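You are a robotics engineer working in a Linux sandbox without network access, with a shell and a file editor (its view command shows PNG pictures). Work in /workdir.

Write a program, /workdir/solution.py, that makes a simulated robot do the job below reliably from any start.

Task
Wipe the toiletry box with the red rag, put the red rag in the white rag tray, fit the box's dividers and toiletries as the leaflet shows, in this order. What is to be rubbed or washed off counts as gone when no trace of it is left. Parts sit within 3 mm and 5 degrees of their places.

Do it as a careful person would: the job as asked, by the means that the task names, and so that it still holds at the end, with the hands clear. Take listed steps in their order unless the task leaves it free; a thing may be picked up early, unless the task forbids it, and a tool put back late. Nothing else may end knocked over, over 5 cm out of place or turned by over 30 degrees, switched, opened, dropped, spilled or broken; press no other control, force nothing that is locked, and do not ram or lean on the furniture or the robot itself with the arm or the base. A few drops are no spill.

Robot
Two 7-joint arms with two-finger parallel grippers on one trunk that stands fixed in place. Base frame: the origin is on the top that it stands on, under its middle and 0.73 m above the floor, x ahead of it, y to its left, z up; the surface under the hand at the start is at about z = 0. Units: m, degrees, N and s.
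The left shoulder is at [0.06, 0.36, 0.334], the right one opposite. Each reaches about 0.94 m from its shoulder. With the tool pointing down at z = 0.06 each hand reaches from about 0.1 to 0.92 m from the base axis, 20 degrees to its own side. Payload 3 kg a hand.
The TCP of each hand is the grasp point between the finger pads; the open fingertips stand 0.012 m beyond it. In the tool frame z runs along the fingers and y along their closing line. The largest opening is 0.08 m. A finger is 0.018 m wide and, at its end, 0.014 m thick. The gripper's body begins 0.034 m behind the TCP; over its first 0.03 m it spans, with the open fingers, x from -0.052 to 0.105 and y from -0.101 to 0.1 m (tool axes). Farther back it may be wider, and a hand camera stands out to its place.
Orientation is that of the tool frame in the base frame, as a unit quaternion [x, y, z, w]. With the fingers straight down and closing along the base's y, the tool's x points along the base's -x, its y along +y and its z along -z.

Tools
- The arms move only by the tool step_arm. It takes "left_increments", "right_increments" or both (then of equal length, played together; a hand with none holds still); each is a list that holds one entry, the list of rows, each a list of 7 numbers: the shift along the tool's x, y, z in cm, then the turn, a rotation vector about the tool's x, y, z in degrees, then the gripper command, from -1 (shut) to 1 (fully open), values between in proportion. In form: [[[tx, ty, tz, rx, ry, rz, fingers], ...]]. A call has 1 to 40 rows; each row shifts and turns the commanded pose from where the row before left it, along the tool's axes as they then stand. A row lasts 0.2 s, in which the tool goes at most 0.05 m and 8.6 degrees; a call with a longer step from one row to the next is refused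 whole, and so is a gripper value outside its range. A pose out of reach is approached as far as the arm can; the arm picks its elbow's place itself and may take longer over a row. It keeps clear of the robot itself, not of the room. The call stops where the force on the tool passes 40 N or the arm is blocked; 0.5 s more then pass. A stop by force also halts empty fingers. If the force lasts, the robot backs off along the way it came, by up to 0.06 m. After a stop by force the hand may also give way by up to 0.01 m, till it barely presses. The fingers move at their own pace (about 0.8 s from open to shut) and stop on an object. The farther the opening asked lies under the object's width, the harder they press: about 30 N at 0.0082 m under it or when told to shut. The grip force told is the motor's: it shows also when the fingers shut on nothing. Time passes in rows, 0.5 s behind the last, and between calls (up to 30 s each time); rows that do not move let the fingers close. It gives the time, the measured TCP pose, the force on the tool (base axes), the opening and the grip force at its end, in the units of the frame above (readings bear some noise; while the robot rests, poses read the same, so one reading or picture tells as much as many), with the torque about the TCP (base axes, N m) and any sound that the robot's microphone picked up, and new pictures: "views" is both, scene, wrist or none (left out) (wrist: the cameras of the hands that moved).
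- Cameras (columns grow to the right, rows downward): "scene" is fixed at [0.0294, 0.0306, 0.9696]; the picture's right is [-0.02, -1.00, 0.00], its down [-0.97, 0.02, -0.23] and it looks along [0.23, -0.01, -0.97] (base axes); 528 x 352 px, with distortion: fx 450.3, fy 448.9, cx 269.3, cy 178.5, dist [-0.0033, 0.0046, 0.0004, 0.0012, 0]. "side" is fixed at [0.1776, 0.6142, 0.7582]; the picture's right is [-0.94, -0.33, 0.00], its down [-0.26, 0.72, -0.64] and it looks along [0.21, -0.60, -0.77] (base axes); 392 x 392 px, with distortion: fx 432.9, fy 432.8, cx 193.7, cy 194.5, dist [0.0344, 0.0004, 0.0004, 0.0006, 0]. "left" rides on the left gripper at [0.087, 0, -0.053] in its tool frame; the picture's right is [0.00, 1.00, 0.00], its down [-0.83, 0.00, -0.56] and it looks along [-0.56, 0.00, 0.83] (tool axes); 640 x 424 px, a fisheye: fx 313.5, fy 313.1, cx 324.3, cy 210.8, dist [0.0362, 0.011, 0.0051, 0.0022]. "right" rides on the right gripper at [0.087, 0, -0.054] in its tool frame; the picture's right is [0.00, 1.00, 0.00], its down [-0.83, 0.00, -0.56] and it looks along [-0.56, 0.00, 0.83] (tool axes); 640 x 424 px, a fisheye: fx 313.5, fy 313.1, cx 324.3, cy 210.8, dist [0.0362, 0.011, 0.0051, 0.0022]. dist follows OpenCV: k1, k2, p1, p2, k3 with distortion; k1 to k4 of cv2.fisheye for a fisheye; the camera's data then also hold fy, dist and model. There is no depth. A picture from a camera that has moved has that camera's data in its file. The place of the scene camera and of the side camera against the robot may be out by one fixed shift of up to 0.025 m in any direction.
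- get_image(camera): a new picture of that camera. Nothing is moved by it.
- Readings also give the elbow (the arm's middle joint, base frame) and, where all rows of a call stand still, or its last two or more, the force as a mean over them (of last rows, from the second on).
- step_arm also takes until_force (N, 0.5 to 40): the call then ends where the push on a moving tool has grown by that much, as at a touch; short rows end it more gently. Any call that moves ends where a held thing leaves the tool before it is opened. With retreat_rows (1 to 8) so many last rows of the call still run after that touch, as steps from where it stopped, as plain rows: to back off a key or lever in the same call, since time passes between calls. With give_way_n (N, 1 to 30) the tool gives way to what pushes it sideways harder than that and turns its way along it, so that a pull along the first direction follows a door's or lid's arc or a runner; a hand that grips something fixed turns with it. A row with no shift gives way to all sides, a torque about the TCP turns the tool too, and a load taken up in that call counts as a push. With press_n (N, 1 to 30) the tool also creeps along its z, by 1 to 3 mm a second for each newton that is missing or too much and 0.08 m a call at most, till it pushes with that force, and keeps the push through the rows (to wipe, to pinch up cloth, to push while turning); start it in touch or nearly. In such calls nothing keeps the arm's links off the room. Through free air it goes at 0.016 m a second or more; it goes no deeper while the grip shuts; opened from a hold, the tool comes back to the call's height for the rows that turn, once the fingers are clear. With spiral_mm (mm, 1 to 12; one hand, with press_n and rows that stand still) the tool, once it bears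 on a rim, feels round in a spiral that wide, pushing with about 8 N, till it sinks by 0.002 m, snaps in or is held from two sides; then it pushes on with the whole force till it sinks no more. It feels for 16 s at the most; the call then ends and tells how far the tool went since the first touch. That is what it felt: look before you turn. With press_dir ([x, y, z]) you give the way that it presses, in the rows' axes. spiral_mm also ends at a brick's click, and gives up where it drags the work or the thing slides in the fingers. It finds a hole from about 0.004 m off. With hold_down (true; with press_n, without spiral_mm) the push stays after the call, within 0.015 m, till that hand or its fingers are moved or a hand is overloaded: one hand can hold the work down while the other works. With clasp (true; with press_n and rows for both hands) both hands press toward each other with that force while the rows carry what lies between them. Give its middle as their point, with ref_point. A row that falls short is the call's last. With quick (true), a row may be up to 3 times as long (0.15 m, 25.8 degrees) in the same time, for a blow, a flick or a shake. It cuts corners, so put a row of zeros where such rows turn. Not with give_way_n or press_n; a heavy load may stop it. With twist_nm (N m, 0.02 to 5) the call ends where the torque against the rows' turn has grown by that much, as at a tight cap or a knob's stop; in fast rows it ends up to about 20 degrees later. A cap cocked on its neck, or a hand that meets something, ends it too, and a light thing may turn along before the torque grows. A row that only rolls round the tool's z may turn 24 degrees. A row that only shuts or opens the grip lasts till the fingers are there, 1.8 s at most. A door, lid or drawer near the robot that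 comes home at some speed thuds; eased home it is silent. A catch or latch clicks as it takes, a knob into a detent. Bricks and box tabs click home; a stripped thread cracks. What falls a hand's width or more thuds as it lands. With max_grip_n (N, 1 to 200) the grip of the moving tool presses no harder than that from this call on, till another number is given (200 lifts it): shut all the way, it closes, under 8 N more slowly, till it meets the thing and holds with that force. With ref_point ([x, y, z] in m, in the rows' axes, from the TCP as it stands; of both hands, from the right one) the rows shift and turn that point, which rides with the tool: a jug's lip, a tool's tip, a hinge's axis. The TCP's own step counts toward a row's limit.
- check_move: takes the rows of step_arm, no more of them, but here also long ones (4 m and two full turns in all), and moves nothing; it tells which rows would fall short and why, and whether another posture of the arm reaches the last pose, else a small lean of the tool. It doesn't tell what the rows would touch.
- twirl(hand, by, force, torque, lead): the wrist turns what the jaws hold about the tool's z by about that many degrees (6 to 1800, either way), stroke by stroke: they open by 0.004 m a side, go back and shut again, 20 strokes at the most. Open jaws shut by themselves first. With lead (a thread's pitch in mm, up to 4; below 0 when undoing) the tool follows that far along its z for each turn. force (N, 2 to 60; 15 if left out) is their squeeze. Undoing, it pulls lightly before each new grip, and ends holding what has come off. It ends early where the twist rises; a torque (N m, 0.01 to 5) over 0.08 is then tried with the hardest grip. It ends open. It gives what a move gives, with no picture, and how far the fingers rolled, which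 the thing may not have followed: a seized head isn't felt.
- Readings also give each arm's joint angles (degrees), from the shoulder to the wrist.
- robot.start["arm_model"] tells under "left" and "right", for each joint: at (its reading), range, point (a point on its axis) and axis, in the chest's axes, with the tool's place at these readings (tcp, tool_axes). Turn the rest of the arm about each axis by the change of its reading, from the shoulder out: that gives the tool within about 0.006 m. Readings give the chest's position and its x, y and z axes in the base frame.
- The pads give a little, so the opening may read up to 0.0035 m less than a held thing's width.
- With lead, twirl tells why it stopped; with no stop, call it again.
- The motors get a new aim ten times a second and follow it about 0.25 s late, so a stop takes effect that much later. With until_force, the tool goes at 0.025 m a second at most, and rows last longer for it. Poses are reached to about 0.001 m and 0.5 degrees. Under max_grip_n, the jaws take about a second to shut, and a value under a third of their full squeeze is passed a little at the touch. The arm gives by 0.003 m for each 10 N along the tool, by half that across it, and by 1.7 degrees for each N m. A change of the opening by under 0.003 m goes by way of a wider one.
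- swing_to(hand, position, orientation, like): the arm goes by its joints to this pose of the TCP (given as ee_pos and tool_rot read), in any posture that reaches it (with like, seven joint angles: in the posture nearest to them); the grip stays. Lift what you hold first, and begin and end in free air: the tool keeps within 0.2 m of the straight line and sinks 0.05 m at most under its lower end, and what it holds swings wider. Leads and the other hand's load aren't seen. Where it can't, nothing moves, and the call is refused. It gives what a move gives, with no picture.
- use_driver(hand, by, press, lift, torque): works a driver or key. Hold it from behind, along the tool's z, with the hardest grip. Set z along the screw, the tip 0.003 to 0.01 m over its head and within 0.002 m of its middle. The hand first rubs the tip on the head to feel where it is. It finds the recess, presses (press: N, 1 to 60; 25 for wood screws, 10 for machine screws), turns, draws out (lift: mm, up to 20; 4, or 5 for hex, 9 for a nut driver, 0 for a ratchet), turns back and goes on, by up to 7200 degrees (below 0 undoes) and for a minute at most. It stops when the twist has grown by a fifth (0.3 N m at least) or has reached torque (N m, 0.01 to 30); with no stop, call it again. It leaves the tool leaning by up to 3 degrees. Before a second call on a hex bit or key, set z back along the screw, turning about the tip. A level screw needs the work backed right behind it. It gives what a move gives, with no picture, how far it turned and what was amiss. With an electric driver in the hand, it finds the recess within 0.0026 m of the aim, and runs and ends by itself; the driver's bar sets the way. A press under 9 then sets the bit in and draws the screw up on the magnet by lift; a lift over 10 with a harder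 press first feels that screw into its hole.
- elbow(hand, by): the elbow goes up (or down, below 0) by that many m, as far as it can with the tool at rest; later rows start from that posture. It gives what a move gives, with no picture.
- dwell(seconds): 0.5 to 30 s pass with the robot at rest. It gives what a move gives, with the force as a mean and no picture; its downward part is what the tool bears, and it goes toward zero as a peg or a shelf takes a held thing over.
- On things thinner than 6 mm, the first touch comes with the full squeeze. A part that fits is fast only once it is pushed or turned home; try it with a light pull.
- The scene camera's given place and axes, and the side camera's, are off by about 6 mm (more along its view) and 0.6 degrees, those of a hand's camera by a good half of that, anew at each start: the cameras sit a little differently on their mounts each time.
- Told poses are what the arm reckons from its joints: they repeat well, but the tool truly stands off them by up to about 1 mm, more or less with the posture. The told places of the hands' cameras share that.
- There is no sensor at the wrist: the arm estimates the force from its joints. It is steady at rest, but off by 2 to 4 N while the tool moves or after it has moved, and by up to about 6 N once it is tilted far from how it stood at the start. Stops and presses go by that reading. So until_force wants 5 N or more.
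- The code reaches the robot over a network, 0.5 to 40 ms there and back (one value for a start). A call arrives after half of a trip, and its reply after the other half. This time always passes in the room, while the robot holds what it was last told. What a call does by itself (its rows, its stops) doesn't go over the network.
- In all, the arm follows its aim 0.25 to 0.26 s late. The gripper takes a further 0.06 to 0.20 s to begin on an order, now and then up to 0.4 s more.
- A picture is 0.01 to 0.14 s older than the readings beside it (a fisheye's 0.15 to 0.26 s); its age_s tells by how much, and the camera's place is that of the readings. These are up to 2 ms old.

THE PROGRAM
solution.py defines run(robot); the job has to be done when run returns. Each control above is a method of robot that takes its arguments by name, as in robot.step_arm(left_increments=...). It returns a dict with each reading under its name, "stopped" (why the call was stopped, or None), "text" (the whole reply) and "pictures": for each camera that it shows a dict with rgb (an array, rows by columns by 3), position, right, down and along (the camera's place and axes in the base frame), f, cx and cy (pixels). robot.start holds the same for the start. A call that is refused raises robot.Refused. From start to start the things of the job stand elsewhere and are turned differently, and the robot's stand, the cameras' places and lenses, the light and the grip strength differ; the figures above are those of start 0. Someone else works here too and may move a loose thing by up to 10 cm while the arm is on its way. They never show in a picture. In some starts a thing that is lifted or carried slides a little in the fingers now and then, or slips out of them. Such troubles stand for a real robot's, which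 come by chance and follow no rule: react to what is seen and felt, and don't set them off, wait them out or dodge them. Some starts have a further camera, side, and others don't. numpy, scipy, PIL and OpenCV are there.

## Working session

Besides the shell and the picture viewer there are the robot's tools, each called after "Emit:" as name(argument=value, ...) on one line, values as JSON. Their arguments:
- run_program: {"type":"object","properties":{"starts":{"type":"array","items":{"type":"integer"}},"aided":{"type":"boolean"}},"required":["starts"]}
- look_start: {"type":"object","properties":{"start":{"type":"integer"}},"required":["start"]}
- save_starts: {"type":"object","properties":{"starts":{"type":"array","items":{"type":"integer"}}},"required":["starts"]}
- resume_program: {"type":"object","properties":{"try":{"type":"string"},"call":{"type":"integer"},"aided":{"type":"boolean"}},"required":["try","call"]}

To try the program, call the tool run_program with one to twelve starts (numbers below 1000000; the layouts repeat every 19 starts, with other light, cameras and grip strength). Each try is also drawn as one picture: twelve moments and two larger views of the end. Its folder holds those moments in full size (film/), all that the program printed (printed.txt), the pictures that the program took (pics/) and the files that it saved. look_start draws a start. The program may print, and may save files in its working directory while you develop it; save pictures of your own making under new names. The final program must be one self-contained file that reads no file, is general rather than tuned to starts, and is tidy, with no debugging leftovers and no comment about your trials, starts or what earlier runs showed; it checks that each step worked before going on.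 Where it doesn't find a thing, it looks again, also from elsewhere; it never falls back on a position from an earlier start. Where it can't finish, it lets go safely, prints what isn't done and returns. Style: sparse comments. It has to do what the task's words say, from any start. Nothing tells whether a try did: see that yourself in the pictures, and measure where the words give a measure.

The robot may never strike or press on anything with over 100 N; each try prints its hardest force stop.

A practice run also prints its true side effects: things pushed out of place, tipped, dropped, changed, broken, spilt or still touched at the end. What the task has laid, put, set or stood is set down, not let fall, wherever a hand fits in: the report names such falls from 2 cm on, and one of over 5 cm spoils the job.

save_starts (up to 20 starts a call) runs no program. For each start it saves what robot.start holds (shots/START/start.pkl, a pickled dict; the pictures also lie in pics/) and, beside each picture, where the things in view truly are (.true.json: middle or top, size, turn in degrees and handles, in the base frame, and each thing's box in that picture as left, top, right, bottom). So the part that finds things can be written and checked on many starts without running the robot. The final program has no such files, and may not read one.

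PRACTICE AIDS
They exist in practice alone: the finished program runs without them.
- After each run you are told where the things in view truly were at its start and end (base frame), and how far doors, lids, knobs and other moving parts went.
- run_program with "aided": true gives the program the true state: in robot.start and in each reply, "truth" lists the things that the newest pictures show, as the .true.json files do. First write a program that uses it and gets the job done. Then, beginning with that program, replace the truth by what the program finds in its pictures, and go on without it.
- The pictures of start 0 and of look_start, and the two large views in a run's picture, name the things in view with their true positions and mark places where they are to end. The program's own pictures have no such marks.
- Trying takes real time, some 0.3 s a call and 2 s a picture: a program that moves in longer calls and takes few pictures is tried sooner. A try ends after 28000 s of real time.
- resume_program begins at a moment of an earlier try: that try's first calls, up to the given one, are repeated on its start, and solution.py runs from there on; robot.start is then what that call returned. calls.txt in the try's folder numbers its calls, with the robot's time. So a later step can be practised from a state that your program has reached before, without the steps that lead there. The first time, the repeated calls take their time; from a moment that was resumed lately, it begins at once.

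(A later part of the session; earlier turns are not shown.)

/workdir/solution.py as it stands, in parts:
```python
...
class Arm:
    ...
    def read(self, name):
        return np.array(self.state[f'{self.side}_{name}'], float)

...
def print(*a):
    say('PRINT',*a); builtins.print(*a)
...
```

View /workdir/v/m.png

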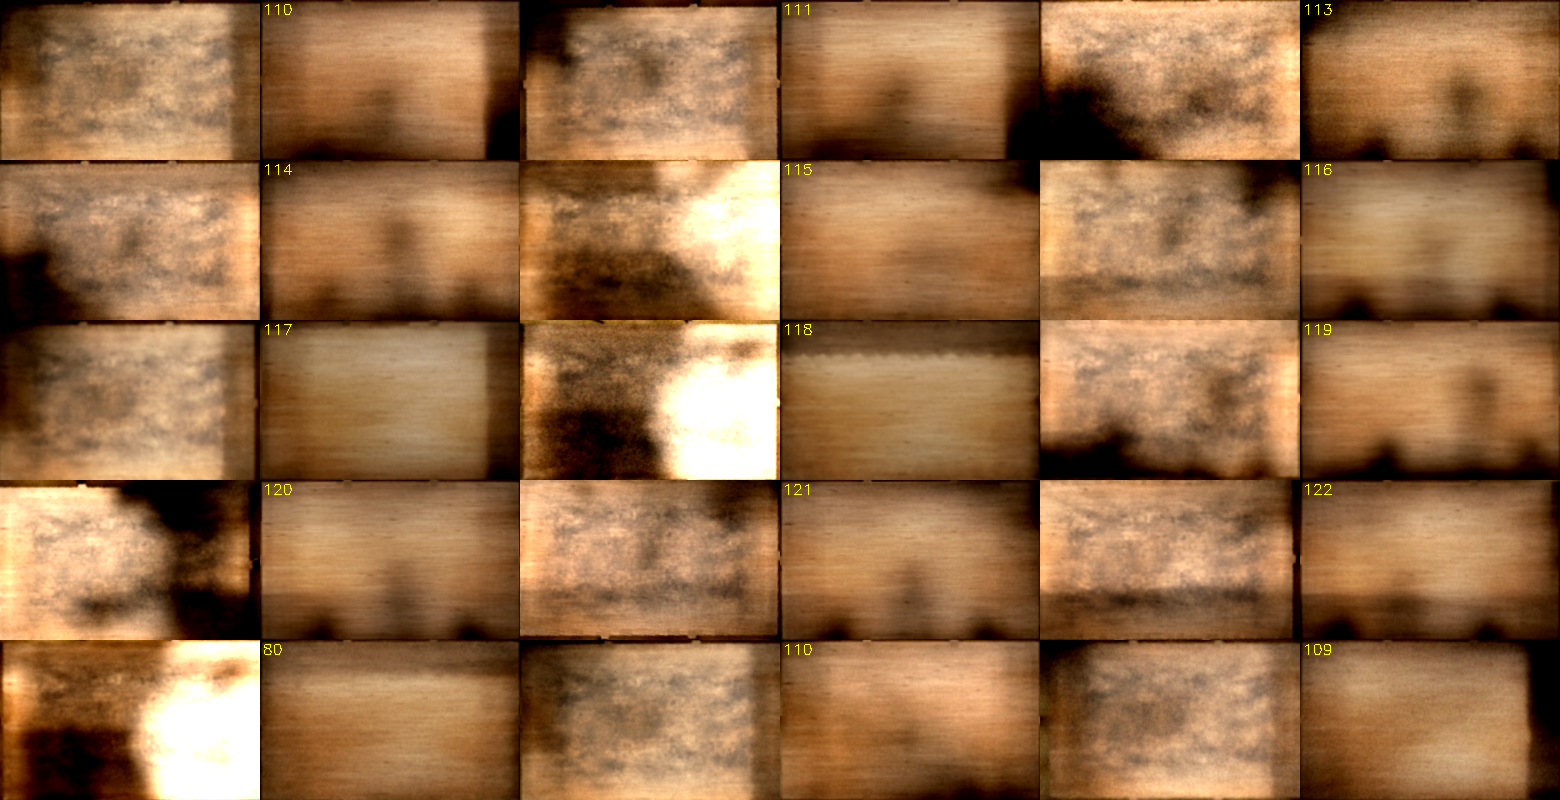

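Emit:
run_program(starts=[136,123,124,125,126,127,128,129,130,131,132,133])

```text
start 136: the program ran to its end; ended at 589 s after 368 calls; force stops 0; side effects: none; picture: runs/039_start136/film.png
truly, at the start (base frame, m): red rag middle [0.305, 0.262, 0.016], its own corners [[0.239, 0.319, 0.001], [0.245, 0.27, 0.001], [0.367, 0.179, 0.001], [0.367, 0.322, 0.003]], 42% lying open; toiletry box middle [0.268, 0.056, 0.04], turned -92.0 degrees; white rag tray top [0.441, 0.318, 0.004], turned -87.0 degrees; short divider middle [0.356, -0.178, 0.03], turned 1.0 degrees; short divider middle [0.356, -0.218, 0.03], turned 1.0 degrees; long divider middle [0.357, -0.258, 0.03], turned 1.0 degrees; toner bottle middle [0.374, -0.097, 0.069], turned 11.0 degrees; lotion bottle middle [0.214, -0.315, 0.055], turned -128.0 degrees; balm pot middle [0.251, -0.111, 0.034], turned 14.0 degrees; toiletry leaflet middle [0.629, 0.03, 0.133], turned -90.0 degrees; divider holder middle [0.356, -0.218, 0.01], turned 1.0 degrees; ring peg middle [0.435, -0.37, 0.028], turned -90.0 degrees; ring peg middle [0.435, -0.41, 0.028], turned -90.0 degrees; tall side middle [0.29, -0.38, 0.081], turned 0.0 degrees; ring peg middle [0.435, -0.45, 0.028], turned -90.0 degrees; white rag tray middle [0.441, 0.318, 0.013], turned -87.0 degrees
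truly, at the end (base frame, m): red rag middle [0.435, 0.317, 0.02], its own corners [[0.384, 0.325, 0.005], [0.441, 0.265, 0.005], [0.468, 0.356, 0.005], [0.434, 0.393, 0.005]], 30% lying open; toiletry box middle [0.269, 0.057, 0.04], turned -91.0 degrees; white rag tray top [0.441, 0.318, 0.004], turned -87.0 degrees; short divider middle [0.27, 0.092, 0.028], turned -2.0 degrees; short divider middle [0.268, 0.023, 0.028], turned -2.0 degrees; long divider middle [0.269, 0.057, 0.028], turned -92.0 degrees; toner bottle middle [0.303, 0.127, 0.075], turned -1.0 degrees; lotion bottle middle [0.299, -0.014, 0.061], turned -115.0 degrees; balm pot middle [0.236, 0.058, 0.04], turned 42.0 degrees; low wall middle [0.29, -0.58, 0.049], turned 0.0 degrees; low wall middle [0.29, -0.54, 0.049], turned 0.0 degrees; upper divider middle [0.29, -0.46, 0.068], turned 0.0 degrees; low wall middle [0.29, -0.5, 0.049], turned 0.0 degrees; tall side middle [0.29, -0.42, 0.081], turned 0.0 degrees; drawer knob middle [0.435, -0.563, 0.028], turned 90.0 degrees; drawer knob middle [0.435, -0.61, 0.028], turned 90.0 degrees
clock 585, 50 pictures

start 123: the program ran to its end; ended at 741 s after 410 calls; force stops 0; side effects: none; picture: runs/039_start123/film.png
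truly, at the start (base frame, m): red rag middle [0.305, 0.362, 0.017], its own corners [[0.24, 0.418, 0.001], [0.245, 0.37, 0.001], [0.364, 0.278, 0.001], [0.358, 0.434, 0.016]], 43% lying open; toiletry box middle [0.28, 0.119, 0.04], turned -90.0 degrees; white rag tray top [0.435, 0.365, 0.004], turned -90.0 degrees; short divider middle [0.224, -0.056, 0.03], turned -26.0 degrees; short divider middle [0.206, -0.092, 0.03], turned -26.0 degrees; long divider middle [0.189, -0.128, 0.03], turned -26.0 degrees; toner bottle middle [0.362, -0.208, 0.069], turned 10.0 degrees; lotion bottle middle [0.524, -0.155, 0.055], turned -6.0 degrees; balm pot middle [0.373, -0.097, 0.034], turned -45.0 degrees; toiletry leaflet middle [0.624, 0.123, 0.133], turned -88.0 degrees; white rag tray middle [0.435, 0.365, 0.013], turned -90.0 degrees; ring peg middle [0.435, -0.27, 0.028], turned -90.0 degrees; ring peg middle [0.435, -0.31, 0.028], turned -90.0 degrees; tall side middle [0.29, -0.28, 0.081], turned 0.0 degrees; ring peg middle [0.435, -0.35, 0.028], turned -90.0 degrees; tall side middle [0.29, -0.32, 0.081], turned 0.0 degrees
truly, at the end (base frame, m): red rag middle [0.433, 0.354, 0.024], its own corners [[0.443, 0.348, 0.005], [0.439, 0.313, 0.005], [0.489, 0.39, 0.005], [0.455, 0.391, 0.005]], 22% lying open; toiletry box middle [0.28, 0.118, 0.04], turned -90.0 degrees; white rag tray top [0.435, 0.365, 0.004], turned -90.0 degrees; short divider middle [0.28, 0.084, 0.028], turned -180.0 degrees; short divider middle [0.28, 0.153, 0.028], turned -180.0 degrees; long divider middle [0.28, 0.118, 0.028], turned 90.0 degrees; toner bottle middle [0.313, 0.188, 0.075], turned 90.0 degrees; lotion bottle middle [0.314, 0.048, 0.061], turned 140.0 degrees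; balm pot middle [0.247, 0.118, 0.04], turned -48.0 degrees; low wall middle [0.29, -0.48, 0.049], turned 0.0 degrees; low wall middle [0.29, -0.44, 0.049], turned 0.0 degrees; drawer knob middle [0.435, -0.51, 0.028], turned 90.0 degrees; drawer knob middle [0.435, -0.463, 0.028], turned 90.0 degrees; low wall middle [0.29, -0.4, 0.049], turned 0.0 degrees; cubby base middle [0.382, -0.68, 0.009], turned -90.0 degrees; upper divider middle [0.29, -0.36, 0.068], turned 0.0 degrees
Trying again: the lotion bottle slipped out
Trying again: the toner bottle slipped out
clock 736, 67 pictures

start 124: the program ran to its end; ended at 550 s after 311 calls; force stops 0; side effects: none; picture: runs/039_start124/film.png
truly, at the start (base frame, m): red rag middle [0.305, 0.362, 0.017], its own corners [[0.24, 0.418, 0.001], [0.245, 0.37, 0.001], [0.364, 0.278, 0.001], [0.357, 0.434, 0.016]], 43% lying open; toiletry box middle [0.255, 0.161, 0.04], turned 12.0 degrees; white rag tray top [0.435, 0.365, 0.004], turned -90.0 degrees; short divider middle [0.29, -0.016, 0.03], turned 1.0 degrees; short divider middle [0.291, -0.056, 0.03], turned 1.0 degrees; long divider middle [0.292, -0.096, 0.03], turned 1.0 degrees; toner bottle middle [0.418, -0.198, 0.069], turned 139.0 degrees; lotion bottle middle [0.38, 0.027, 0.055], turned -83.0 degrees; balm pot middle [0.156, -0.159, 0.034], turned 148.0 degrees; toiletry leaflet middle [0.628, 0.09, 0.133], turned -90.0 degrees; white rag tray middle [0.435, 0.365, 0.013], turned -90.0 degrees; divider holder middle [0.291, -0.056, 0.01], turned 1.0 degrees; ring peg middle [0.435, -0.27, 0.028], turned -90.0 degrees; address label middle [0.28, 0.8, 0.075], turned -90.0 degrees
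truly, at the end (base frame, m): red rag middle [0.436, 0.35, 0.02], its own corners [[0.391, 0.336, 0.008], [0.44, 0.31, 0.005], [0.495, 0.402, 0.005], [0.446, 0.395, 0.005]], 29% lying open; toiletry box middle [0.254, 0.161, 0.04], turned 12.0 degrees; white rag tray top [0.435, 0.365, 0.004], turned -90.0 degrees; short divider middle [0.22, 0.155, 0.028], turned 102.0 degrees; short divider middle [0.288, 0.168, 0.028], turned -78.0 degrees; long divider middle [0.254, 0.162, 0.028], turned 12.0 degrees; toner bottle middle [0.178, 0.179, 0.075], turned -169.0 degrees; lotion bottle middle [0.316, 0.208, 0.061], turned 3.0 degrees; balm pot middle [0.262, 0.129, 0.04], turned 159.0 degrees; low wall middle [0.29, -0.48, 0.049], turned 0.0 degrees; low wall middle [0.29, -0.44, 0.049], turned 0.0 degrees; drawer knob middle [0.435, -0.51, 0.028], turned 90.0 degrees; drawer knob middle [0.435, -0.463, 0.028], turned 90.0 degrees; low wall middle [0.29, -0.4, 0.049], turned 0.0 degrees; cubby base middle [0.382, -0.68, 0.009], turned -90.0 degrees; upper divider middle [0.29, -0.36, 0.068], turned 0.0 degrees
clock 544, 52 pictures

start 125: the program ran to its end; ended at 534 s after 351 calls; force stops 0; side effects: none; picture: runs/039_start125/film.png
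truly, at the start (base frame, m): red rag middle [0.305, 0.262, 0.017], its own corners [[0.24, 0.318, 0.001], [0.245, 0.27, 0.001], [0.365, 0.178, 0.001], [0.358, 0.334, 0.016]], 43% lying open; toiletry box middle [0.319, 0.033, 0.04], turned -82.0 degrees; white rag tray top [0.435, 0.265, 0.004], turned -90.0 degrees; short divider middle [0.291, -0.147, 0.03], turned -9.0 degrees; short divider middle [0.284, -0.187, 0.03], turned -9.0 degrees; long divider middle [0.278, -0.226, 0.03], turned -9.0 degrees; toner bottle middle [0.357, -0.314, 0.069], turned -44.0 degrees; lotion bottle middle [0.11, -0.234, 0.055], turned -32.0 degrees; balm pot middle [0.447, -0.221, 0.034], turned 109.0 degrees; ring peg middle [0.435, -0.37, 0.028], turned -90.0 degrees; toiletry leaflet middle [0.624, 0.009, 0.133], turned -90.0 degrees; ring peg middle [0.435, -0.41, 0.028], turned -90.0 degrees; ring peg middle [0.435, -0.45, 0.028], turned -90.0 degrees; white rag tray middle [0.435, 0.265, 0.013], turned -90.0 degrees; tall side middle [0.29, -0.38, 0.081], turned 0.0 degrees; tall side middle [0.29, -0.42, 0.081], turned 0.0 degrees
truly, at the end (base frame, m): red rag middle [0.438, 0.284, 0.021], its own corners [[0.436, 0.274, 0.006], [0.413, 0.316, 0.005], [0.444, 0.229, 0.005], [0.442, 0.256, 0.005]], 23% lying open; toiletry box middle [0.322, 0.033, 0.04], turned -82.0 degrees; white rag tray top [0.435, 0.265, 0.004], turned -90.0 degrees; short divider middle [0.317, 0.067, 0.028], turned 8.0 degrees; short divider middle [0.327, -0.001, 0.028], turned 8.0 degrees; long divider middle [0.322, 0.033, 0.028], turned 98.0 degrees; toner bottle middle [0.344, 0.108, 0.075], turned -81.0 degrees; lotion bottle middle [0.364, -0.031, 0.061], turned -68.0 degrees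; balm pot middle [0.289, 0.029, 0.04], turned 102.0 degrees; low wall middle [0.29, -0.58, 0.049], turned 0.0 degrees; low wall middle [0.29, -0.54, 0.049], turned 0.0 degrees; upper divider middle [0.29, -0.46, 0.068], turned 0.0 degrees; low wall middle [0.29, -0.5, 0.049], turned 0.0 degrees; tall side middle [0.29, -0.42, 0.081], turned 0.0 degrees; drawer knob middle [0.435, -0.563, 0.028], turned 90.0 degrees; drawer knob middle [0.435, -0.61, 0.028], turned 90.0 degrees
clock 530, 48 pictures

start 126: the program ran to its end; ended at 547 s after 421 calls; force stops 0; side effects: none; picture: runs/039_start126/film.png
truly, at the start (base frame, m): red rag middle [0.305, 0.262, 0.016], its own corners [[0.237, 0.318, 0.001], [0.245, 0.27, 0.001], [0.368, 0.18, 0.001], [0.371, 0.318, 0.001]], 42% lying open; toiletry box middle [0.268, 0.004, 0.04], turned -14.0 degrees; white rag tray top [0.442, 0.291, 0.004], turned -94.0 degrees; short divider middle [0.238, -0.137, 0.03], turned 3.0 degrees; short divider middle [0.241, -0.177, 0.03], turned 3.0 degrees; long divider middle [0.243, -0.217, 0.03], turned 3.0 degrees; toner bottle middle [0.458, -0.17, 0.069], turned -83.0 degrees; lotion bottle middle [0.452, -0.242, 0.055], turned -95.0 degrees; balm pot middle [0.192, -0.289, 0.034], turned -60.0 degrees; white rag tray middle [0.442, 0.291, 0.013], turned -94.0 degrees; ring peg middle [0.435, -0.37, 0.028], turned -90.0 degrees; ring peg middle [0.435, -0.41, 0.028], turned -90.0 degrees; toiletry leaflet middle [0.623, -0.035, 0.133], turned -91.0 degrees; tall side middle [0.29, -0.38, 0.081], turned 0.0 degrees; ring peg middle [0.435, -0.45, 0.028], turned -90.0 degrees; tall side middle [0.29, -0.42, 0.081], turned 0.0 degrees
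truly, at the end (base frame, m): red rag middle [0.439, 0.307, 0.022], its own corners [[0.462, 0.331, 0.022], [0.411, 0.336, 0.005], [0.414, 0.258, 0.005], [0.493, 0.291, 0.008]], 28% lying open; toiletry box middle [0.27, 0.007, 0.04], turned -14.0 degrees; white rag tray top [0.442, 0.291, 0.004], turned -94.0 degrees; short divider middle [0.236, 0.015, 0.028], turned -104.0 degrees; short divider middle [0.303, -0.001, 0.028], turned -104.0 degrees; long divider middle [0.27, 0.007, 0.028], turned -14.0 degrees; toner bottle middle [0.21, 0.055, 0.075], turned -14.0 degrees; lotion bottle middle [0.347, 0.023, 0.061], turned 30.0 degrees; balm pot middle [0.261, -0.024, 0.04], turned -58.0 degrees; low wall middle [0.29, -0.58, 0.049], turned 0.0 degrees; low wall middle [0.29, -0.54, 0.049], turned 0.0 degrees; upper divider middle [0.29, -0.46, 0.068], turned 0.0 degrees; low wall middle [0.29, -0.5, 0.049], turned 0.0 degrees; tall side middle [0.29, -0.42, 0.081], turned 0.0 degrees; drawer knob middle [0.435, -0.563, 0.028], turned 90.0 degrees; drawer knob middle [0.435, -0.61, 0.028], turned 90.0 degrees
clock 542, 49 pictures

start 127: the program ran to its end; ended at 557 s after 304 calls; force stops 0; side effects: none; picture: runs/039_start127/film.png
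truly, at the start (base frame, m): red rag middle [0.305, 0.262, 0.017], its own corners [[0.24, 0.318, 0.001], [0.245, 0.27, 0.001], [0.364, 0.178, 0.001], [0.358, 0.334, 0.016]], 43% lying open; toiletry box middle [0.214, 0.042, 0.04], turned -138.0 degrees; white rag tray top [0.435, 0.265, 0.004], turned -90.0 degrees; short divider middle [0.297, -0.142, 0.03], turned 0.0 degrees; short divider middle [0.297, -0.182, 0.03], turned 0.0 degrees; long divider middle [0.296, -0.222, 0.03], turned 0.0 degrees; toner bottle middle [0.485, -0.057, 0.069], turned -109.0 degrees; lotion bottle middle [0.504, -0.311, 0.055], turned -163.0 degrees; balm pot middle [0.408, -0.281, 0.034], turned -10.0 degrees; light switch rocker middle [0.735, 0.35, 0.463], turned to 7.0 degrees (shut -7.0, open 7.0); white rag tray middle [0.435, 0.265, 0.013], turned -90.0 degrees; toiletry leaflet middle [0.627, 0.049, 0.133], turned -89.0 degrees; ring peg middle [0.435, -0.37, 0.028], turned -90.0 degrees; ring peg middle [0.435, -0.41, 0.028], turned -90.0 degrees; ring peg middle [0.435, -0.45, 0.028], turned -90.0 degrees; cubby leaflet middle [0.619, -0.58, 0.133], turned -90.0 degrees
truly, at the end (base frame, m): red rag middle [0.442, 0.265, 0.02], its own corners [[0.42, 0.219, 0.005], [0.476, 0.224, 0.005], [0.447, 0.342, 0.007], [0.389, 0.269, 0.012]], 27% lying open; toiletry box middle [0.212, 0.04, 0.04], turned -139.0 degrees; white rag tray top [0.435, 0.265, 0.004], turned -90.0 degrees; short divider middle [0.238, 0.063, 0.028], turned 131.0 degrees; short divider middle [0.186, 0.017, 0.028], turned 131.0 degrees; long divider middle [0.212, 0.04, 0.028], turned 41.0 degrees; toner bottle middle [0.287, 0.063, 0.075], turned -139.0 degrees; lotion bottle middle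 [0.18, -0.031, 0.061], turned 43.0 degrees; balm pot middle [0.189, 0.064, 0.04], turned 16.0 degrees; low wall middle [0.29, -0.58, 0.049], turned 0.0 degrees; low wall middle [0.29, -0.54, 0.049], turned 0.0 degrees; upper divider middle [0.29, -0.46, 0.068], turned 0.0 degrees; low wall middle [0.29, -0.5, 0.049], turned 0.0 degrees; tall side middle [0.29, -0.42, 0.081], turned 0.0 degrees; drawer knob middle [0.435, -0.563, 0.028], turned 90.0 degrees; drawer knob middle [0.435, -0.61, 0.028], turned 90.0 degrees
truly, parts that move: light switch rocker turns from -7 (shut) to 7 (open) degrees: 7 at the start, 7 to 7 on the way, 7 at the end
clock 552, 50 pictures

start 128: the program ran to its end; ended at 549 s after 300 calls; force stops 0; side effects: none; picture: runs/039_start128/film.png
truly, at the start (base frame, m): red rag middle [0.255, 0.162, 0.017], its own corners [[0.19, 0.218, 0.001], [0.195, 0.17, 0.001], [0.314, 0.078, 0.001], [0.308, 0.234, 0.016]], 43% lying open; toiletry box middle [0.198, -0.045, 0.04], turned -83.0 degrees; white rag tray top [0.385, 0.165, 0.004], turned -90.0 degrees; short divider middle [0.258, -0.24, 0.03], turned 28.0 degrees; short divider middle [0.277, -0.275, 0.03], turned 28.0 degrees; long divider middle [0.296, -0.31, 0.03], turned 28.0 degrees; toner bottle middle [0.351, -0.123, 0.069], turned 145.0 degrees; lotion bottle middle [0.132, -0.22, 0.055], turned 76.0 degrees; balm pot middle [0.441, -0.35, 0.034], turned -8.0 degrees; toiletry leaflet middle [0.571, -0.049, 0.133], turned -91.0 degrees; ring peg middle [0.385, -0.47, 0.028], turned -90.0 degrees; ring peg middle [0.385, -0.51, 0.028], turned -90.0 degrees; tall side middle [0.24, -0.48, 0.081], turned 0.0 degrees; divider holder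 middle [0.277, -0.275, 0.01], turned 28.0 degrees; ring peg middle [0.385, -0.55, 0.028], turned -90.0 degrees; tall side middle [0.24, -0.52, 0.081], turned 0.0 degrees
truly, at the end (base frame, m): red rag middle [0.376, 0.18, 0.02], its own corners [[0.405, 0.191, 0.007], [0.323, 0.18, 0.005], [0.382, 0.109, 0.005], [0.427, 0.189, 0.007]], 31% lying open; toiletry box middle [0.199, -0.041, 0.04], turned -83.0 degrees; white rag tray top [0.385, 0.165, 0.004], turned -90.0 degrees; short divider middle [0.195, -0.007, 0.028], turned -173.0 degrees; short divider middle [0.203, -0.076, 0.028], turned -173.0 degrees; long divider middle [0.199, -0.042, 0.028], turned 97.0 degrees; toner bottle middle [0.224, 0.033, 0.075], turned 97.0 degrees; lotion bottle middle [0.241, -0.107, 0.061], turned 38.0 degrees; balm pot middle [0.166, -0.045, 0.04], turned 60.0 degrees; upper divider middle [0.24, -0.56, 0.068], turned 0.0 degrees; tall side middle [0.24, -0.52, 0.081], turned 0.0 degrees; tall side middle [0.24, -0.48, 0.081], turned 0.0 degrees; low wall middle [0.24, -0.6, 0.049], turned 0.0 degrees; low wall middle [0.24, -0.64, 0.049], turned 0.0 degrees; ring peg middle [0.385, -0.55, 0.028], turned -90.0 degrees; address label middle [0.23, 0.6, 0.075], turned -90.0 degrees
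clock 545, 50 pictures

start 129: the program ran to its end; ended at 651 s after 363 calls; force stops 0; side effects: none; picture: runs/039_start129/film.png
truly, at the start (base frame, m): red rag middle [0.305, 0.262, 0.016], its own corners [[0.238, 0.318, 0.001], [0.245, 0.27, 0.001], [0.367, 0.179, 0.001], [0.366, 0.333, 0.001]], 43% lying open; toiletry box middle [0.27, 0.03, 0.04], turned -92.0 degrees; white rag tray top [0.446, 0.243, 0.004], turned -91.0 degrees; short divider middle [0.278, -0.149, 0.03], turned 4.0 degrees; short divider middle [0.281, -0.189, 0.03], turned 4.0 degrees; long divider middle [0.284, -0.228, 0.03], turned 4.0 degrees; toner bottle middle [0.424, -0.172, 0.069], turned 43.0 degrees; lotion bottle middle [0.497, -0.207, 0.055], turned -178.0 degrees; balm pot middle [0.344, -0.302, 0.034], turned -126.0 degrees; toiletry leaflet middle [0.631, 0.079, 0.133], turned -90.0 degrees; ring peg middle [0.435, -0.37, 0.028], turned -90.0 degrees; ring peg middle [0.435, -0.41, 0.028], turned -90.0 degrees; ring peg middle [0.435, -0.45, 0.028], turned -90.0 degrees; cubby leaflet middle [0.619, -0.58, 0.133], turned -90.0 degrees; white rag tray middle [0.446, 0.243, 0.013], turned -91.0 degrees; wedge key middle [0.436, -0.486, 0.024], turned 0.0 degrees
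truly, at the end (base frame, m): red rag middle [0.459, 0.24, 0.024], its own corners [[0.475, 0.285, 0.015], [0.471, 0.272, 0.005], [0.404, 0.244, 0.008], [0.481, 0.172, 0.005]], 31% lying open; toiletry box middle [0.272, 0.03, 0.04], turned -92.0 degrees; white rag tray top [0.446, 0.243, 0.004], turned -91.0 degrees; short divider middle [0.273, 0.065, 0.028], turned -2.0 degrees; short divider middle [0.271, -0.004, 0.028], turned 178.0 degrees; long divider middle [0.272, 0.03, 0.028], turned -92.0 degrees; toner bottle middle [0.306, 0.1, 0.075], turned 179.0 degrees; lotion bottle middle [0.302, -0.04, 0.061], turned -179.0 degrees; balm pot middle [0.239, 0.031, 0.04], turned 171.0 degrees; low wall middle [0.29, -0.58, 0.049], turned 0.0 degrees; low wall middle [0.29, -0.54, 0.049], turned 0.0 degrees; upper divider middle [0.29, -0.46, 0.068], turned 0.0 degrees; low wall middle [0.29, -0.5, 0.049], turned 0.0 degrees; tall side middle [0.29, -0.42, 0.081], turned 0.0 degrees; drawer knob middle [0.435, -0.563, 0.028], turned 90.0 degrees; drawer knob middle [0.435, -0.61, 0.028], turned 90.0 degrees
Trying again: the toner bottle slipped out
clock 642, 61 pictures

start 130: the program ran to its end; ended at 578 s after 316 calls; force stops 0; side effects: none; picture: runs/039_start130/film.png
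truly, at the start (base frame, m): red rag middle [0.305, 0.262, 0.017], its own corners [[0.24, 0.318, 0.001], [0.245, 0.27, 0.001], [0.364, 0.178, 0.001], [0.358, 0.334, 0.016]], 43% lying open; toiletry box middle [0.258, 0.046, 0.04], turned -96.0 degrees; white rag tray top [0.435, 0.265, 0.004], turned -90.0 degrees; short divider middle [0.35, -0.141, 0.03], turned -24.0 degrees; short divider middle [0.334, -0.177, 0.03], turned -24.0 degrees; long divider middle [0.317, -0.213, 0.03], turned -24.0 degrees; toner bottle middle [0.414, -0.041, 0.069], turned -22.0 degrees; lotion bottle middle [0.463, -0.291, 0.055], turned 54.0 degrees; balm pot middle [0.334, -0.314, 0.034], turned -97.0 degrees; toiletry leaflet middle [0.629, 0.03, 0.133], turned -90.0 degrees; divider holder middle [0.334, -0.177, 0.01], turned -24.0 degrees; ring peg middle [0.435, -0.37, 0.028], turned -90.0 degrees; ring peg middle [0.435, -0.41, 0.028], turned -90.0 degrees; tall side middle [0.29, -0.38, 0.081], turned 0.0 degrees; white rag tray middle [0.435, 0.265, 0.013], turned -90.0 degrees; ring peg middle [0.435, -0.45, 0.028], turned -90.0 degrees
truly, at the end (base frame, m): red rag middle [0.428, 0.262, 0.019], its own corners [[0.408, 0.27, 0.005], [0.446, 0.209, 0.007], [0.439, 0.318, 0.027], [0.417, 0.307, 0.007]], 27% lying open; toiletry box middle [0.259, 0.043, 0.04], turned -96.0 degrees; white rag tray top [0.435, 0.265, 0.004], turned -90.0 degrees; short divider middle [0.263, 0.077, 0.028], turned -6.0 degrees; short divider middle [0.256, 0.008, 0.028], turned 174.0 degrees; long divider middle [0.259, 0.042, 0.028], turned 84.0 degrees; toner bottle middle [0.299, 0.109, 0.075], turned -95.0 degrees; lotion bottle middle [0.285, -0.031, 0.061], turned 3.0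 degrees; balm pot middle [0.227, 0.046, 0.04], turned 167.0 degrees; low wall middle [0.29, -0.58, 0.049], turned 0.0 degrees; low wall middle [0.29, -0.54, 0.049], turned 0.0 degrees; upper divider middle [0.29, -0.46, 0.068], turned 0.0 degrees; low wall middle [0.29, -0.5, 0.049], turned 0.0 degrees; tall side middle [0.29, -0.42, 0.081], turned 0.0 degrees; drawer knob middle [0.435, -0.563, 0.028], turned 90.0 degrees; drawer knob middle [0.435, -0.61, 0.028], turned 90.0 degrees
clock 574, 54 pictures

start 131: the program ran to its end; ended at 604 s after 337 calls; force stops 0; side effects: none; picture: runs/039_start131/film.png
truly, at the start (base frame, m): red rag middle [0.255, 0.362, 0.017], its own corners [[0.19, 0.418, 0.001], [0.195, 0.37, 0.001], [0.314, 0.278, 0.001], [0.308, 0.434, 0.016]], 43% lying open; toiletry box middle [0.235, 0.121, 0.04], turned -87.0 degrees; white rag tray top [0.385, 0.365, 0.004], turned -90.0 degrees; short divider middle [0.13, -0.038, 0.03], turned -1.0 degrees; short divider middle [0.129, -0.078, 0.03], turned -1.0 degrees; long divider middle [0.129, -0.118, 0.03], turned -1.0 degrees; toner bottle middle [0.372, 0.101, 0.069], turned -130.0 degrees; lotion bottle middle [0.287, -0.077, 0.055], turned -106.0 degrees; balm pot middle [0.457, -0.174, 0.034], turned 133.0 degrees; toiletry leaflet middle [0.573, 0.106, 0.133], turned -88.0 degrees; white rag tray middle [0.385, 0.365, 0.013], turned -90.0 degrees; ring peg middle [0.385, -0.27, 0.028], turned -90.0 degrees; address label middle [0.23, 0.8, 0.075], turned -90.0 degrees
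truly, at the end (base frame, m): red rag middle [0.377, 0.382, 0.022], its own corners [[0.412, 0.379, 0.005], [0.339, 0.413, 0.005], [0.343, 0.324, 0.005], [0.412, 0.33, 0.005]], 30% lying open; toiletry box middle [0.236, 0.122, 0.04], turned -87.0 degrees; white rag tray top [0.385, 0.365, 0.004], turned -90.0 degrees; short divider middle [0.234, 0.156, 0.028], turned -177.0 degrees; short divider middle [0.238, 0.087, 0.028], turned -177.0 degrees; long divider middle [0.236, 0.122, 0.028], turned -87.0 degrees; toner bottle middle [0.265, 0.194, 0.075], turned -177.0 degrees; lotion bottle middle [0.272, 0.054, 0.061], turned -103.0 degrees; balm pot middle [0.203, 0.119, 0.04], turned 136.0 degrees; drawer knob middle [0.385, -0.51, 0.028], turned 90.0 degrees; low wall middle [0.24, -0.48, 0.049], turned 0.0 degrees; drawer knob middle [0.385, -0.463, 0.028], turned 90.0 degrees; low wall middle [0.24, -0.44, 0.049], turned 0.0 degrees; cubby base middle [0.332, -0.68, 0.009], turned -90.0 degrees; cubby leaflet middle [0.569, -0.48, 0.133], turned -90.0 degrees; low wall middle [0.24, -0.4, 0.049], turned 0.0 degrees
Trying again: the long divider slid in the fingers
clock 600, 56 pictures

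start 132: the program ran to its end; ended at 621 s after 339 calls; force stops 0; side effects: none; picture: runs/039_start132/film.png
truly, at the start (base frame, m): red rag middle [0.305, 0.361, 0.017], its own corners [[0.24, 0.418, 0.001], [0.245, 0.37, 0.001], [0.367, 0.28, 0.001], [0.36, 0.43, 0.009]], 42% lying open; toiletry box middle [0.329, 0.133, 0.04], turned -8.0 degrees; white rag tray top [0.441, 0.355, 0.004], turned -88.0 degrees; short divider middle [0.263, -0.024, 0.03], turned -11.0 degrees; short divider middle [0.255, -0.063, 0.03], turned -11.0 degrees; long divider middle [0.248, -0.102, 0.03], turned -11.0 degrees; toner bottle middle [0.413, -0.02, 0.069], turned -114.0 degrees; lotion bottle middle [0.366, -0.19, 0.055], turned 169.0 degrees; balm pot middle [0.165, -0.196, 0.034], turned 119.0 degrees; white rag tray middle [0.441, 0.355, 0.013], turned -88.0 degrees; toiletry leaflet middle [0.629, 0.127, 0.133], turned -91.0 degrees
truly, at the end (base frame, m): red rag middle [0.439, 0.34, 0.019], its own corners [[0.384, 0.358, 0.005], [0.474, 0.306, 0.005], [0.447, 0.41, 0.014], [0.412, 0.368, 0.005]], 36% lying open; toiletry box middle [0.332, 0.136, 0.04], turned -8.0 degrees; white rag tray top [0.441, 0.355, 0.004], turned -88.0 degrees; short divider middle [0.367, 0.131, 0.028], turned -98.0 degrees; short divider middle [0.298, 0.14, 0.028], turned 82.0 degrees; long divider middle [0.332, 0.136, 0.028], turned -8.0 degrees; toner bottle middle [0.267, 0.177, 0.075], turned 83.0 degrees; lotion bottle middle [0.407, 0.16, 0.061], turned -139.0 degrees; balm pot middle [0.328, 0.102, 0.04], turned -98.0 degrees; low wall middle [0.29, -0.48, 0.049], turned 0.0 degrees; low wall middle [0.29, -0.44, 0.049], turned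 0.0 degrees; drawer knob middle [0.435, -0.51, 0.028], turned 90.0 degrees; drawer knob middle [0.435, -0.463, 0.028], turned 90.0 degrees; low wall middle [0.29, -0.4, 0.049], turned 0.0 degrees; cubby base middle [0.382, -0.68, 0.009], turned -90.0 degrees; upper divider middle [0.29, -0.36, 0.068], turned 0.0 degrees
Trying again: the second short divider slid in the fingers
clock 617, 54 pictures

start 133: the program ran to its end; ended at 536 s after 340 calls; force stops 0; side effects: none; picture: runs/039_start133/film.png
truly, at the start (base frame, m): red rag middle [0.255, 0.262, 0.016], its own corners [[0.189, 0.319, 0.001], [0.195, 0.27, 0.001], [0.317, 0.179, 0.001], [0.317, 0.321, 0.003]], 42% lying open; toiletry box middle [0.232, 0.005, 0.04], turned 8.0 degrees; white rag tray top [0.39, 0.295, 0.004], turned -91.0 degrees; short divider middle [0.285, -0.129, 0.03], turned -7.0 degrees; short divider middle [0.281, -0.169, 0.03], turned -7.0 degrees; long divider middle [0.276, -0.209, 0.03], turned -7.0 degrees; toner bottle middle [0.319, -0.285, 0.069], turned 85.0 degrees; lotion bottle middle [0.407, -0.053, 0.055], turned 87.0 degrees; balm pot middle [0.184, -0.281, 0.034], turned -88.0 degrees; ring peg middle [0.385, -0.37, 0.028], turned -90.0 degrees; ring peg middle [0.385, -0.41, 0.028], turned -90.0 degrees; cubby leaflet middle [0.569, -0.58, 0.133], turned -90.0 degrees; ring peg middle [0.385, -0.45, 0.028], turned -90.0 degrees; wedge key middle [0.386, -0.486, 0.024], turned 0.0 degrees; fittings block middle [0.385, -0.49, 0.011], turned -90.0 degrees; wedge key middle [0.386, -0.522, 0.024], turned 0.0 degrees
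truly, at the end (base frame, m): red rag middle [0.404, 0.304, 0.022], its own corners [[0.446, 0.277, 0.006], [0.366, 0.34, 0.012], [0.382, 0.24, 0.005], [0.449, 0.28, 0.012]], 24% lying open; toiletry box middle [0.232, 0.007, 0.04], turned 8.0 degrees; white rag tray top [0.39, 0.295, 0.004], turned -91.0 degrees; short divider middle [0.198, 0.002, 0.028], turned -82.0 degrees; short divider middle [0.266, 0.012, 0.028], turned 98.0 degrees; long divider middle [0.232, 0.007, 0.028], turned 8.0 degrees; toner bottle middle [0.157, 0.029, 0.075], turned 98.0 degrees; lotion bottle middle [0.297, 0.049, 0.061], turned 5.0 degrees; balm pot middle [0.237, -0.027, 0.04], turned -126.0 degrees; low wall middle [0.24, -0.58, 0.049], turned 0.0 degrees; low wall middle [0.24, -0.54, 0.049], turned 0.0 degrees; upper divider middle [0.24, -0.46, 0.068], turned 0.0 degrees; drawer knob middle [0.385, -0.563, 0.028], turned 90.0 degrees; drawer knob middle [0.385, -0.61, 0.028], turned 90.0 degrees; low wall middle [0.24, -0.5, 0.049], turned 0.0 degrees; tall side middle [0.24, -0.42, 0.081], turned 0.0 degrees
clock 532, 48 pictures
```

```bash
cd /workdir && diff -r src src_039 && echo same; ls src; cat src/*.py > solution.py && wc -l solution.py && python -c "import ast,sys; ast.parse(open('solution.py').read()); import solution; print('ok')" && grep -nE "open\(|pickle|truth|\.save|imwrite|DEBUG|start [0-9]|trial" solution.py | head -20; grep -c "#" solution.py; grep -n "print(" solution.py | head -50
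```

```text
same
a_head.py
b_arm.py
c_space.py
d_shot.py
e_things.py
f_find.py
g_scene.py
h_hands.py
i_watch.py
j_wipe.py
k_move.py
l_fit.py
m_rescue.py
n_run.py
2587 solution.py
ok
21
654:    def footprint(self):
2545:                print(f'Trying again: {trouble}')
2585:        print(f'Stopped: {reason}. Not done:', '; '.join(name for name, _ in job.steps))
```

```bash
cd /workdir && grep -n "#" solution.py; sed -n 1,60p solution.py; sed -n 2470,2590p solution.py
```

```text
310:# The wall behind the table, the trunk and the feet of the arms.
328:# Mixes of red, green and blue in which a thing stands out bright; 'any' is for edges of either sense.
332:# From 0 to 1, given log(red / green), log(blue / green) and the brightness against the table's.
355:        # Reckoned from the TCP, so that what is seen agrees with where the fingers go.
439:            # A camera's first picture is a survey, which the table fills for the most part.
520:# The pose is the hand's, in the frame of the thing.
530:    # How far it may come to hang lower if it slides in the fingers.
537:    # Turns about its middle that its colours do not tell apart.
784:        # From close by, the hand's shadow can make it darker than what lies behind it.
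970:        # Only the best few of each neighbourhood go on.
1045:    # Bright things look a little larger than they are.
1238:        # Toward the wall stand leaflets, which are hollow and lean back.
1287:        # Where the fitted parts sit, in the box's frame.
1377:        # The wood of the box and of the holder would crowd out a part on the open table, so that is searched apart.
1783:        # How far out, and how much the outer end of the palm is raised.
1860:        # A round after the last one that shows dust takes off what is too faint to see.
1999:        # Pressing on a part that lies on the holder would take the holder along.
2010:        # A round part rolls away unless it lies between the fingertips or is drawn lengthwise.
2211:    # From the leaflet: each part's place and turn in the box's frame.
2241:        # The load may hide too much of the box. It is enough then that a look from above found it unmoved.
2264:        # At the tall wall there is no room for a lower end, which leans outward.
"""Wipe the toiletry box, put the rag in its tray, then fit the dividers and the toiletries.

Lengths are in metres and angles in degrees. A hand pose is (x, y, z, yaw, pitch, roll):
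at zero angles the fingers point down and the hand camera is on the robot's side.
"""
from collections import namedtuple
from contextlib import suppress
from copy import copy
from functools import cached_property, lru_cache, partial
from itertools import combinations, islice, product

import cv2
import numpy as np
from scipy import ndimage
from scipy.spatial import ConvexHull
from scipy.spatial.transform import Rotation

X, Y, Z = np.eye(3)
CAMERA = np.array([0.0866, 0.0, -0.0535])
CAMERA_PITCH = 34.0
OWN_FRAME = np.zeros(3), np.eye(3)


class Failure(Exception):
    pass


def wrap(angle, period=360.0):
    return (angle + period / 2) % period - period / 2


def unit(v):
    return v / np.maximum(np.linalg.norm(v, axis=-1, keepdims=True), 1e-12)


def about(axis, angle):
    a, cross = np.radians(angle)[..., None, None], np.cross(np.eye(3), axis)
    return np.eye(3) + np.sin(a) * cross + (1 - np.cos(a)) * (cross @ cross)


def turn(yaw):
    return about(Z, yaw)


def heading(v):
    return np.degrees(np.arctan2(v[..., 1], v[..., 0]))


def axes(pose):
    return turn(pose[..., 3]) @ about(Y, pose[..., 4]) @ about(X, pose[..., 5]) * [-1, 1, -1]


def pose_at(point, yaw, pitch=0.0, roll=0.0):
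    return np.array([*point, yaw, pitch, roll], float)


def pose_from(point, rotation):
    yaw = heading(-rotation[..., 0])
    rest = turn(-yaw) @ rotation
    angles = np.stack([yaw, heading(rest[..., ::2, 0] * [-1, 1]), heading(rest[..., 1, 1:])], -1)
    def take_over(self, giver, grip):
        watch, part, taker = self.watch, giver.load, self.watch.other(giver)
        pose = taker.unwound(moved(grip.pose, OWN_FRAME, part.place))
        taker.opening, watch.active = grip.width + 0.02, taker
        if not watch.reaches(taker, backed(pose, 0.1)):
            watch.active = giver
            return False
        if taker.can_follow([pose]) and not watch.run(taker, backed(pose, 0.03), pose, until_force=12):
            taker.settle(pose, 0.001)
            taker.set_fingers(0)
            if holds_well(taker, grip):
                giver.load, taker.load = None, part
        empty = giver if taker.load else taker
        empty.set_fingers(max(empty.width + 0.02 * (empty.opening < 0.001), empty.opening))
        watch.active = empty
        watch.run(empty, backed(empty.pose, 0.1), step=0.012)
        watch.park(empty)
        watch.active = watch.other(empty)
        return empty is giver

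    def hand_over(self, giver):
        for grip in islice(partners(giver.load, own_pose(giver), giver.width), 0, 12, 2):
            for pose in self.meetings(giver, grip):
                if self.watch.reaches(giver, pose) and self.take_over(giver, grip):
                    return True
        return False

    def lay_out(self, arm):
        """Lays a toiletry on its side where a hand that leans toward its top can take it."""
        part, up = arm.load, held_side(own_pose(arm))
        leaning = pose_at(Z * part.holds[0][1], heading(-up), -48)
        self.mover.lay_down(arm, np.array([Z, np.cross(up, Z), up]), leaning)

    def stand_up(self, part):
        for _ in range(6):
            if part.upright and not self.watch.holder():
                return
            arm = self.watch.holder() or self.mover.pick(part, partial(self.plan, part))
            if not regrips(part, own_pose(arm)):
                return self.mover.put_away(arm)
            if self.hand_over(arm):
                continue
            if not can_lay_out(part, own_pose(arm)):
                raise Trouble(f'the other hand cannot take over the {part.name}')
            self.lay_out(arm)
        raise Trouble(f'the {part.name} is not upright')

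    def tidy(self):
        self.watch.find_dropped()
        load = next((arm.load for arm in self.watch.arms if arm.load), None)
        for part in sorted(self.scene.parts, key=lambda p: p is not load):
            if part.position is not None and not (part.upright or (part is load and self.mover.took_upright)):
                self.stand_up(part)


class Job:
    def __init__(self, robot):
        self.watch = Watch(robot)
        self.scene, self.mover = self.watch.scene, Mover(self.watch)
        self.wiping, self.fitting = Wiping(self.watch, self.mover), Fitting(self.watch, self.mover)
        self.rescue = Rescue(self.watch, self.mover)
        self.steps = [('look the table over', self.watch.get_ready), ('wipe the box', self.wiping.wipe),
                      ('put the rag in its tray', self.wiping.stow),
                      *((f'fit the {part.name}', partial(self.fitting.fit, part)) for part in self.scene.parts),
                      *((f'check the {part.name}', partial(self.fitting.fit, part))
                        for part in self.scene.toiletries[:-1])]

    def attempt(self, step):
        for tries in range(9):
            for arm in self.watch.arms if tries % 3 == 0 else []:
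                arm.refused.clear()
            try:
                self.rescue.tidy()
                return step()
            except Trouble as trouble:
                print(f'Trying again: {trouble}')
                self.watch.back_off()
        raise Failure('too many tries')

    def do(self):
        while self.steps:
            self.attempt(self.steps[0][1])
            del self.steps[0]

    def empty(self, arm):
        """Puts down whatever the hand still holds."""
        watch, load = self.watch, arm.load
        with suppress(Trouble, Failure):
            if load is self.scene.rag:
                self.wiping.stow()
            elif not self.mover.took_upright and regrips(load, own_pose(arm)):
                self.mover.lay_down(arm, load.rotation)
            else:
                self.mover.put_away(arm)
        if arm.load:
            watch.lower(arm, at_height(arm.pose, 0.015), 6)
            arm.load = None
            arm.set_fingers(arm.width + 0.014)

    def withdraw(self):
        watch = self.watch
        if watch.holder():
            with suppress(Trouble):
                self.empty(watch.holder())
        watch.back_off()
        if watch.active:
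            with suppress(Trouble):
                watch.park(watch.active)


def run(robot):
    job = Job(robot)
    try:
        job.do()
    except (Failure, robot.Refused) as reason:
        print(f'Stopped: {reason}. Not done:', '; '.join(name for name, _ in job.steps))
    with suppress(robot.Refused):
        job.withdraw()
```

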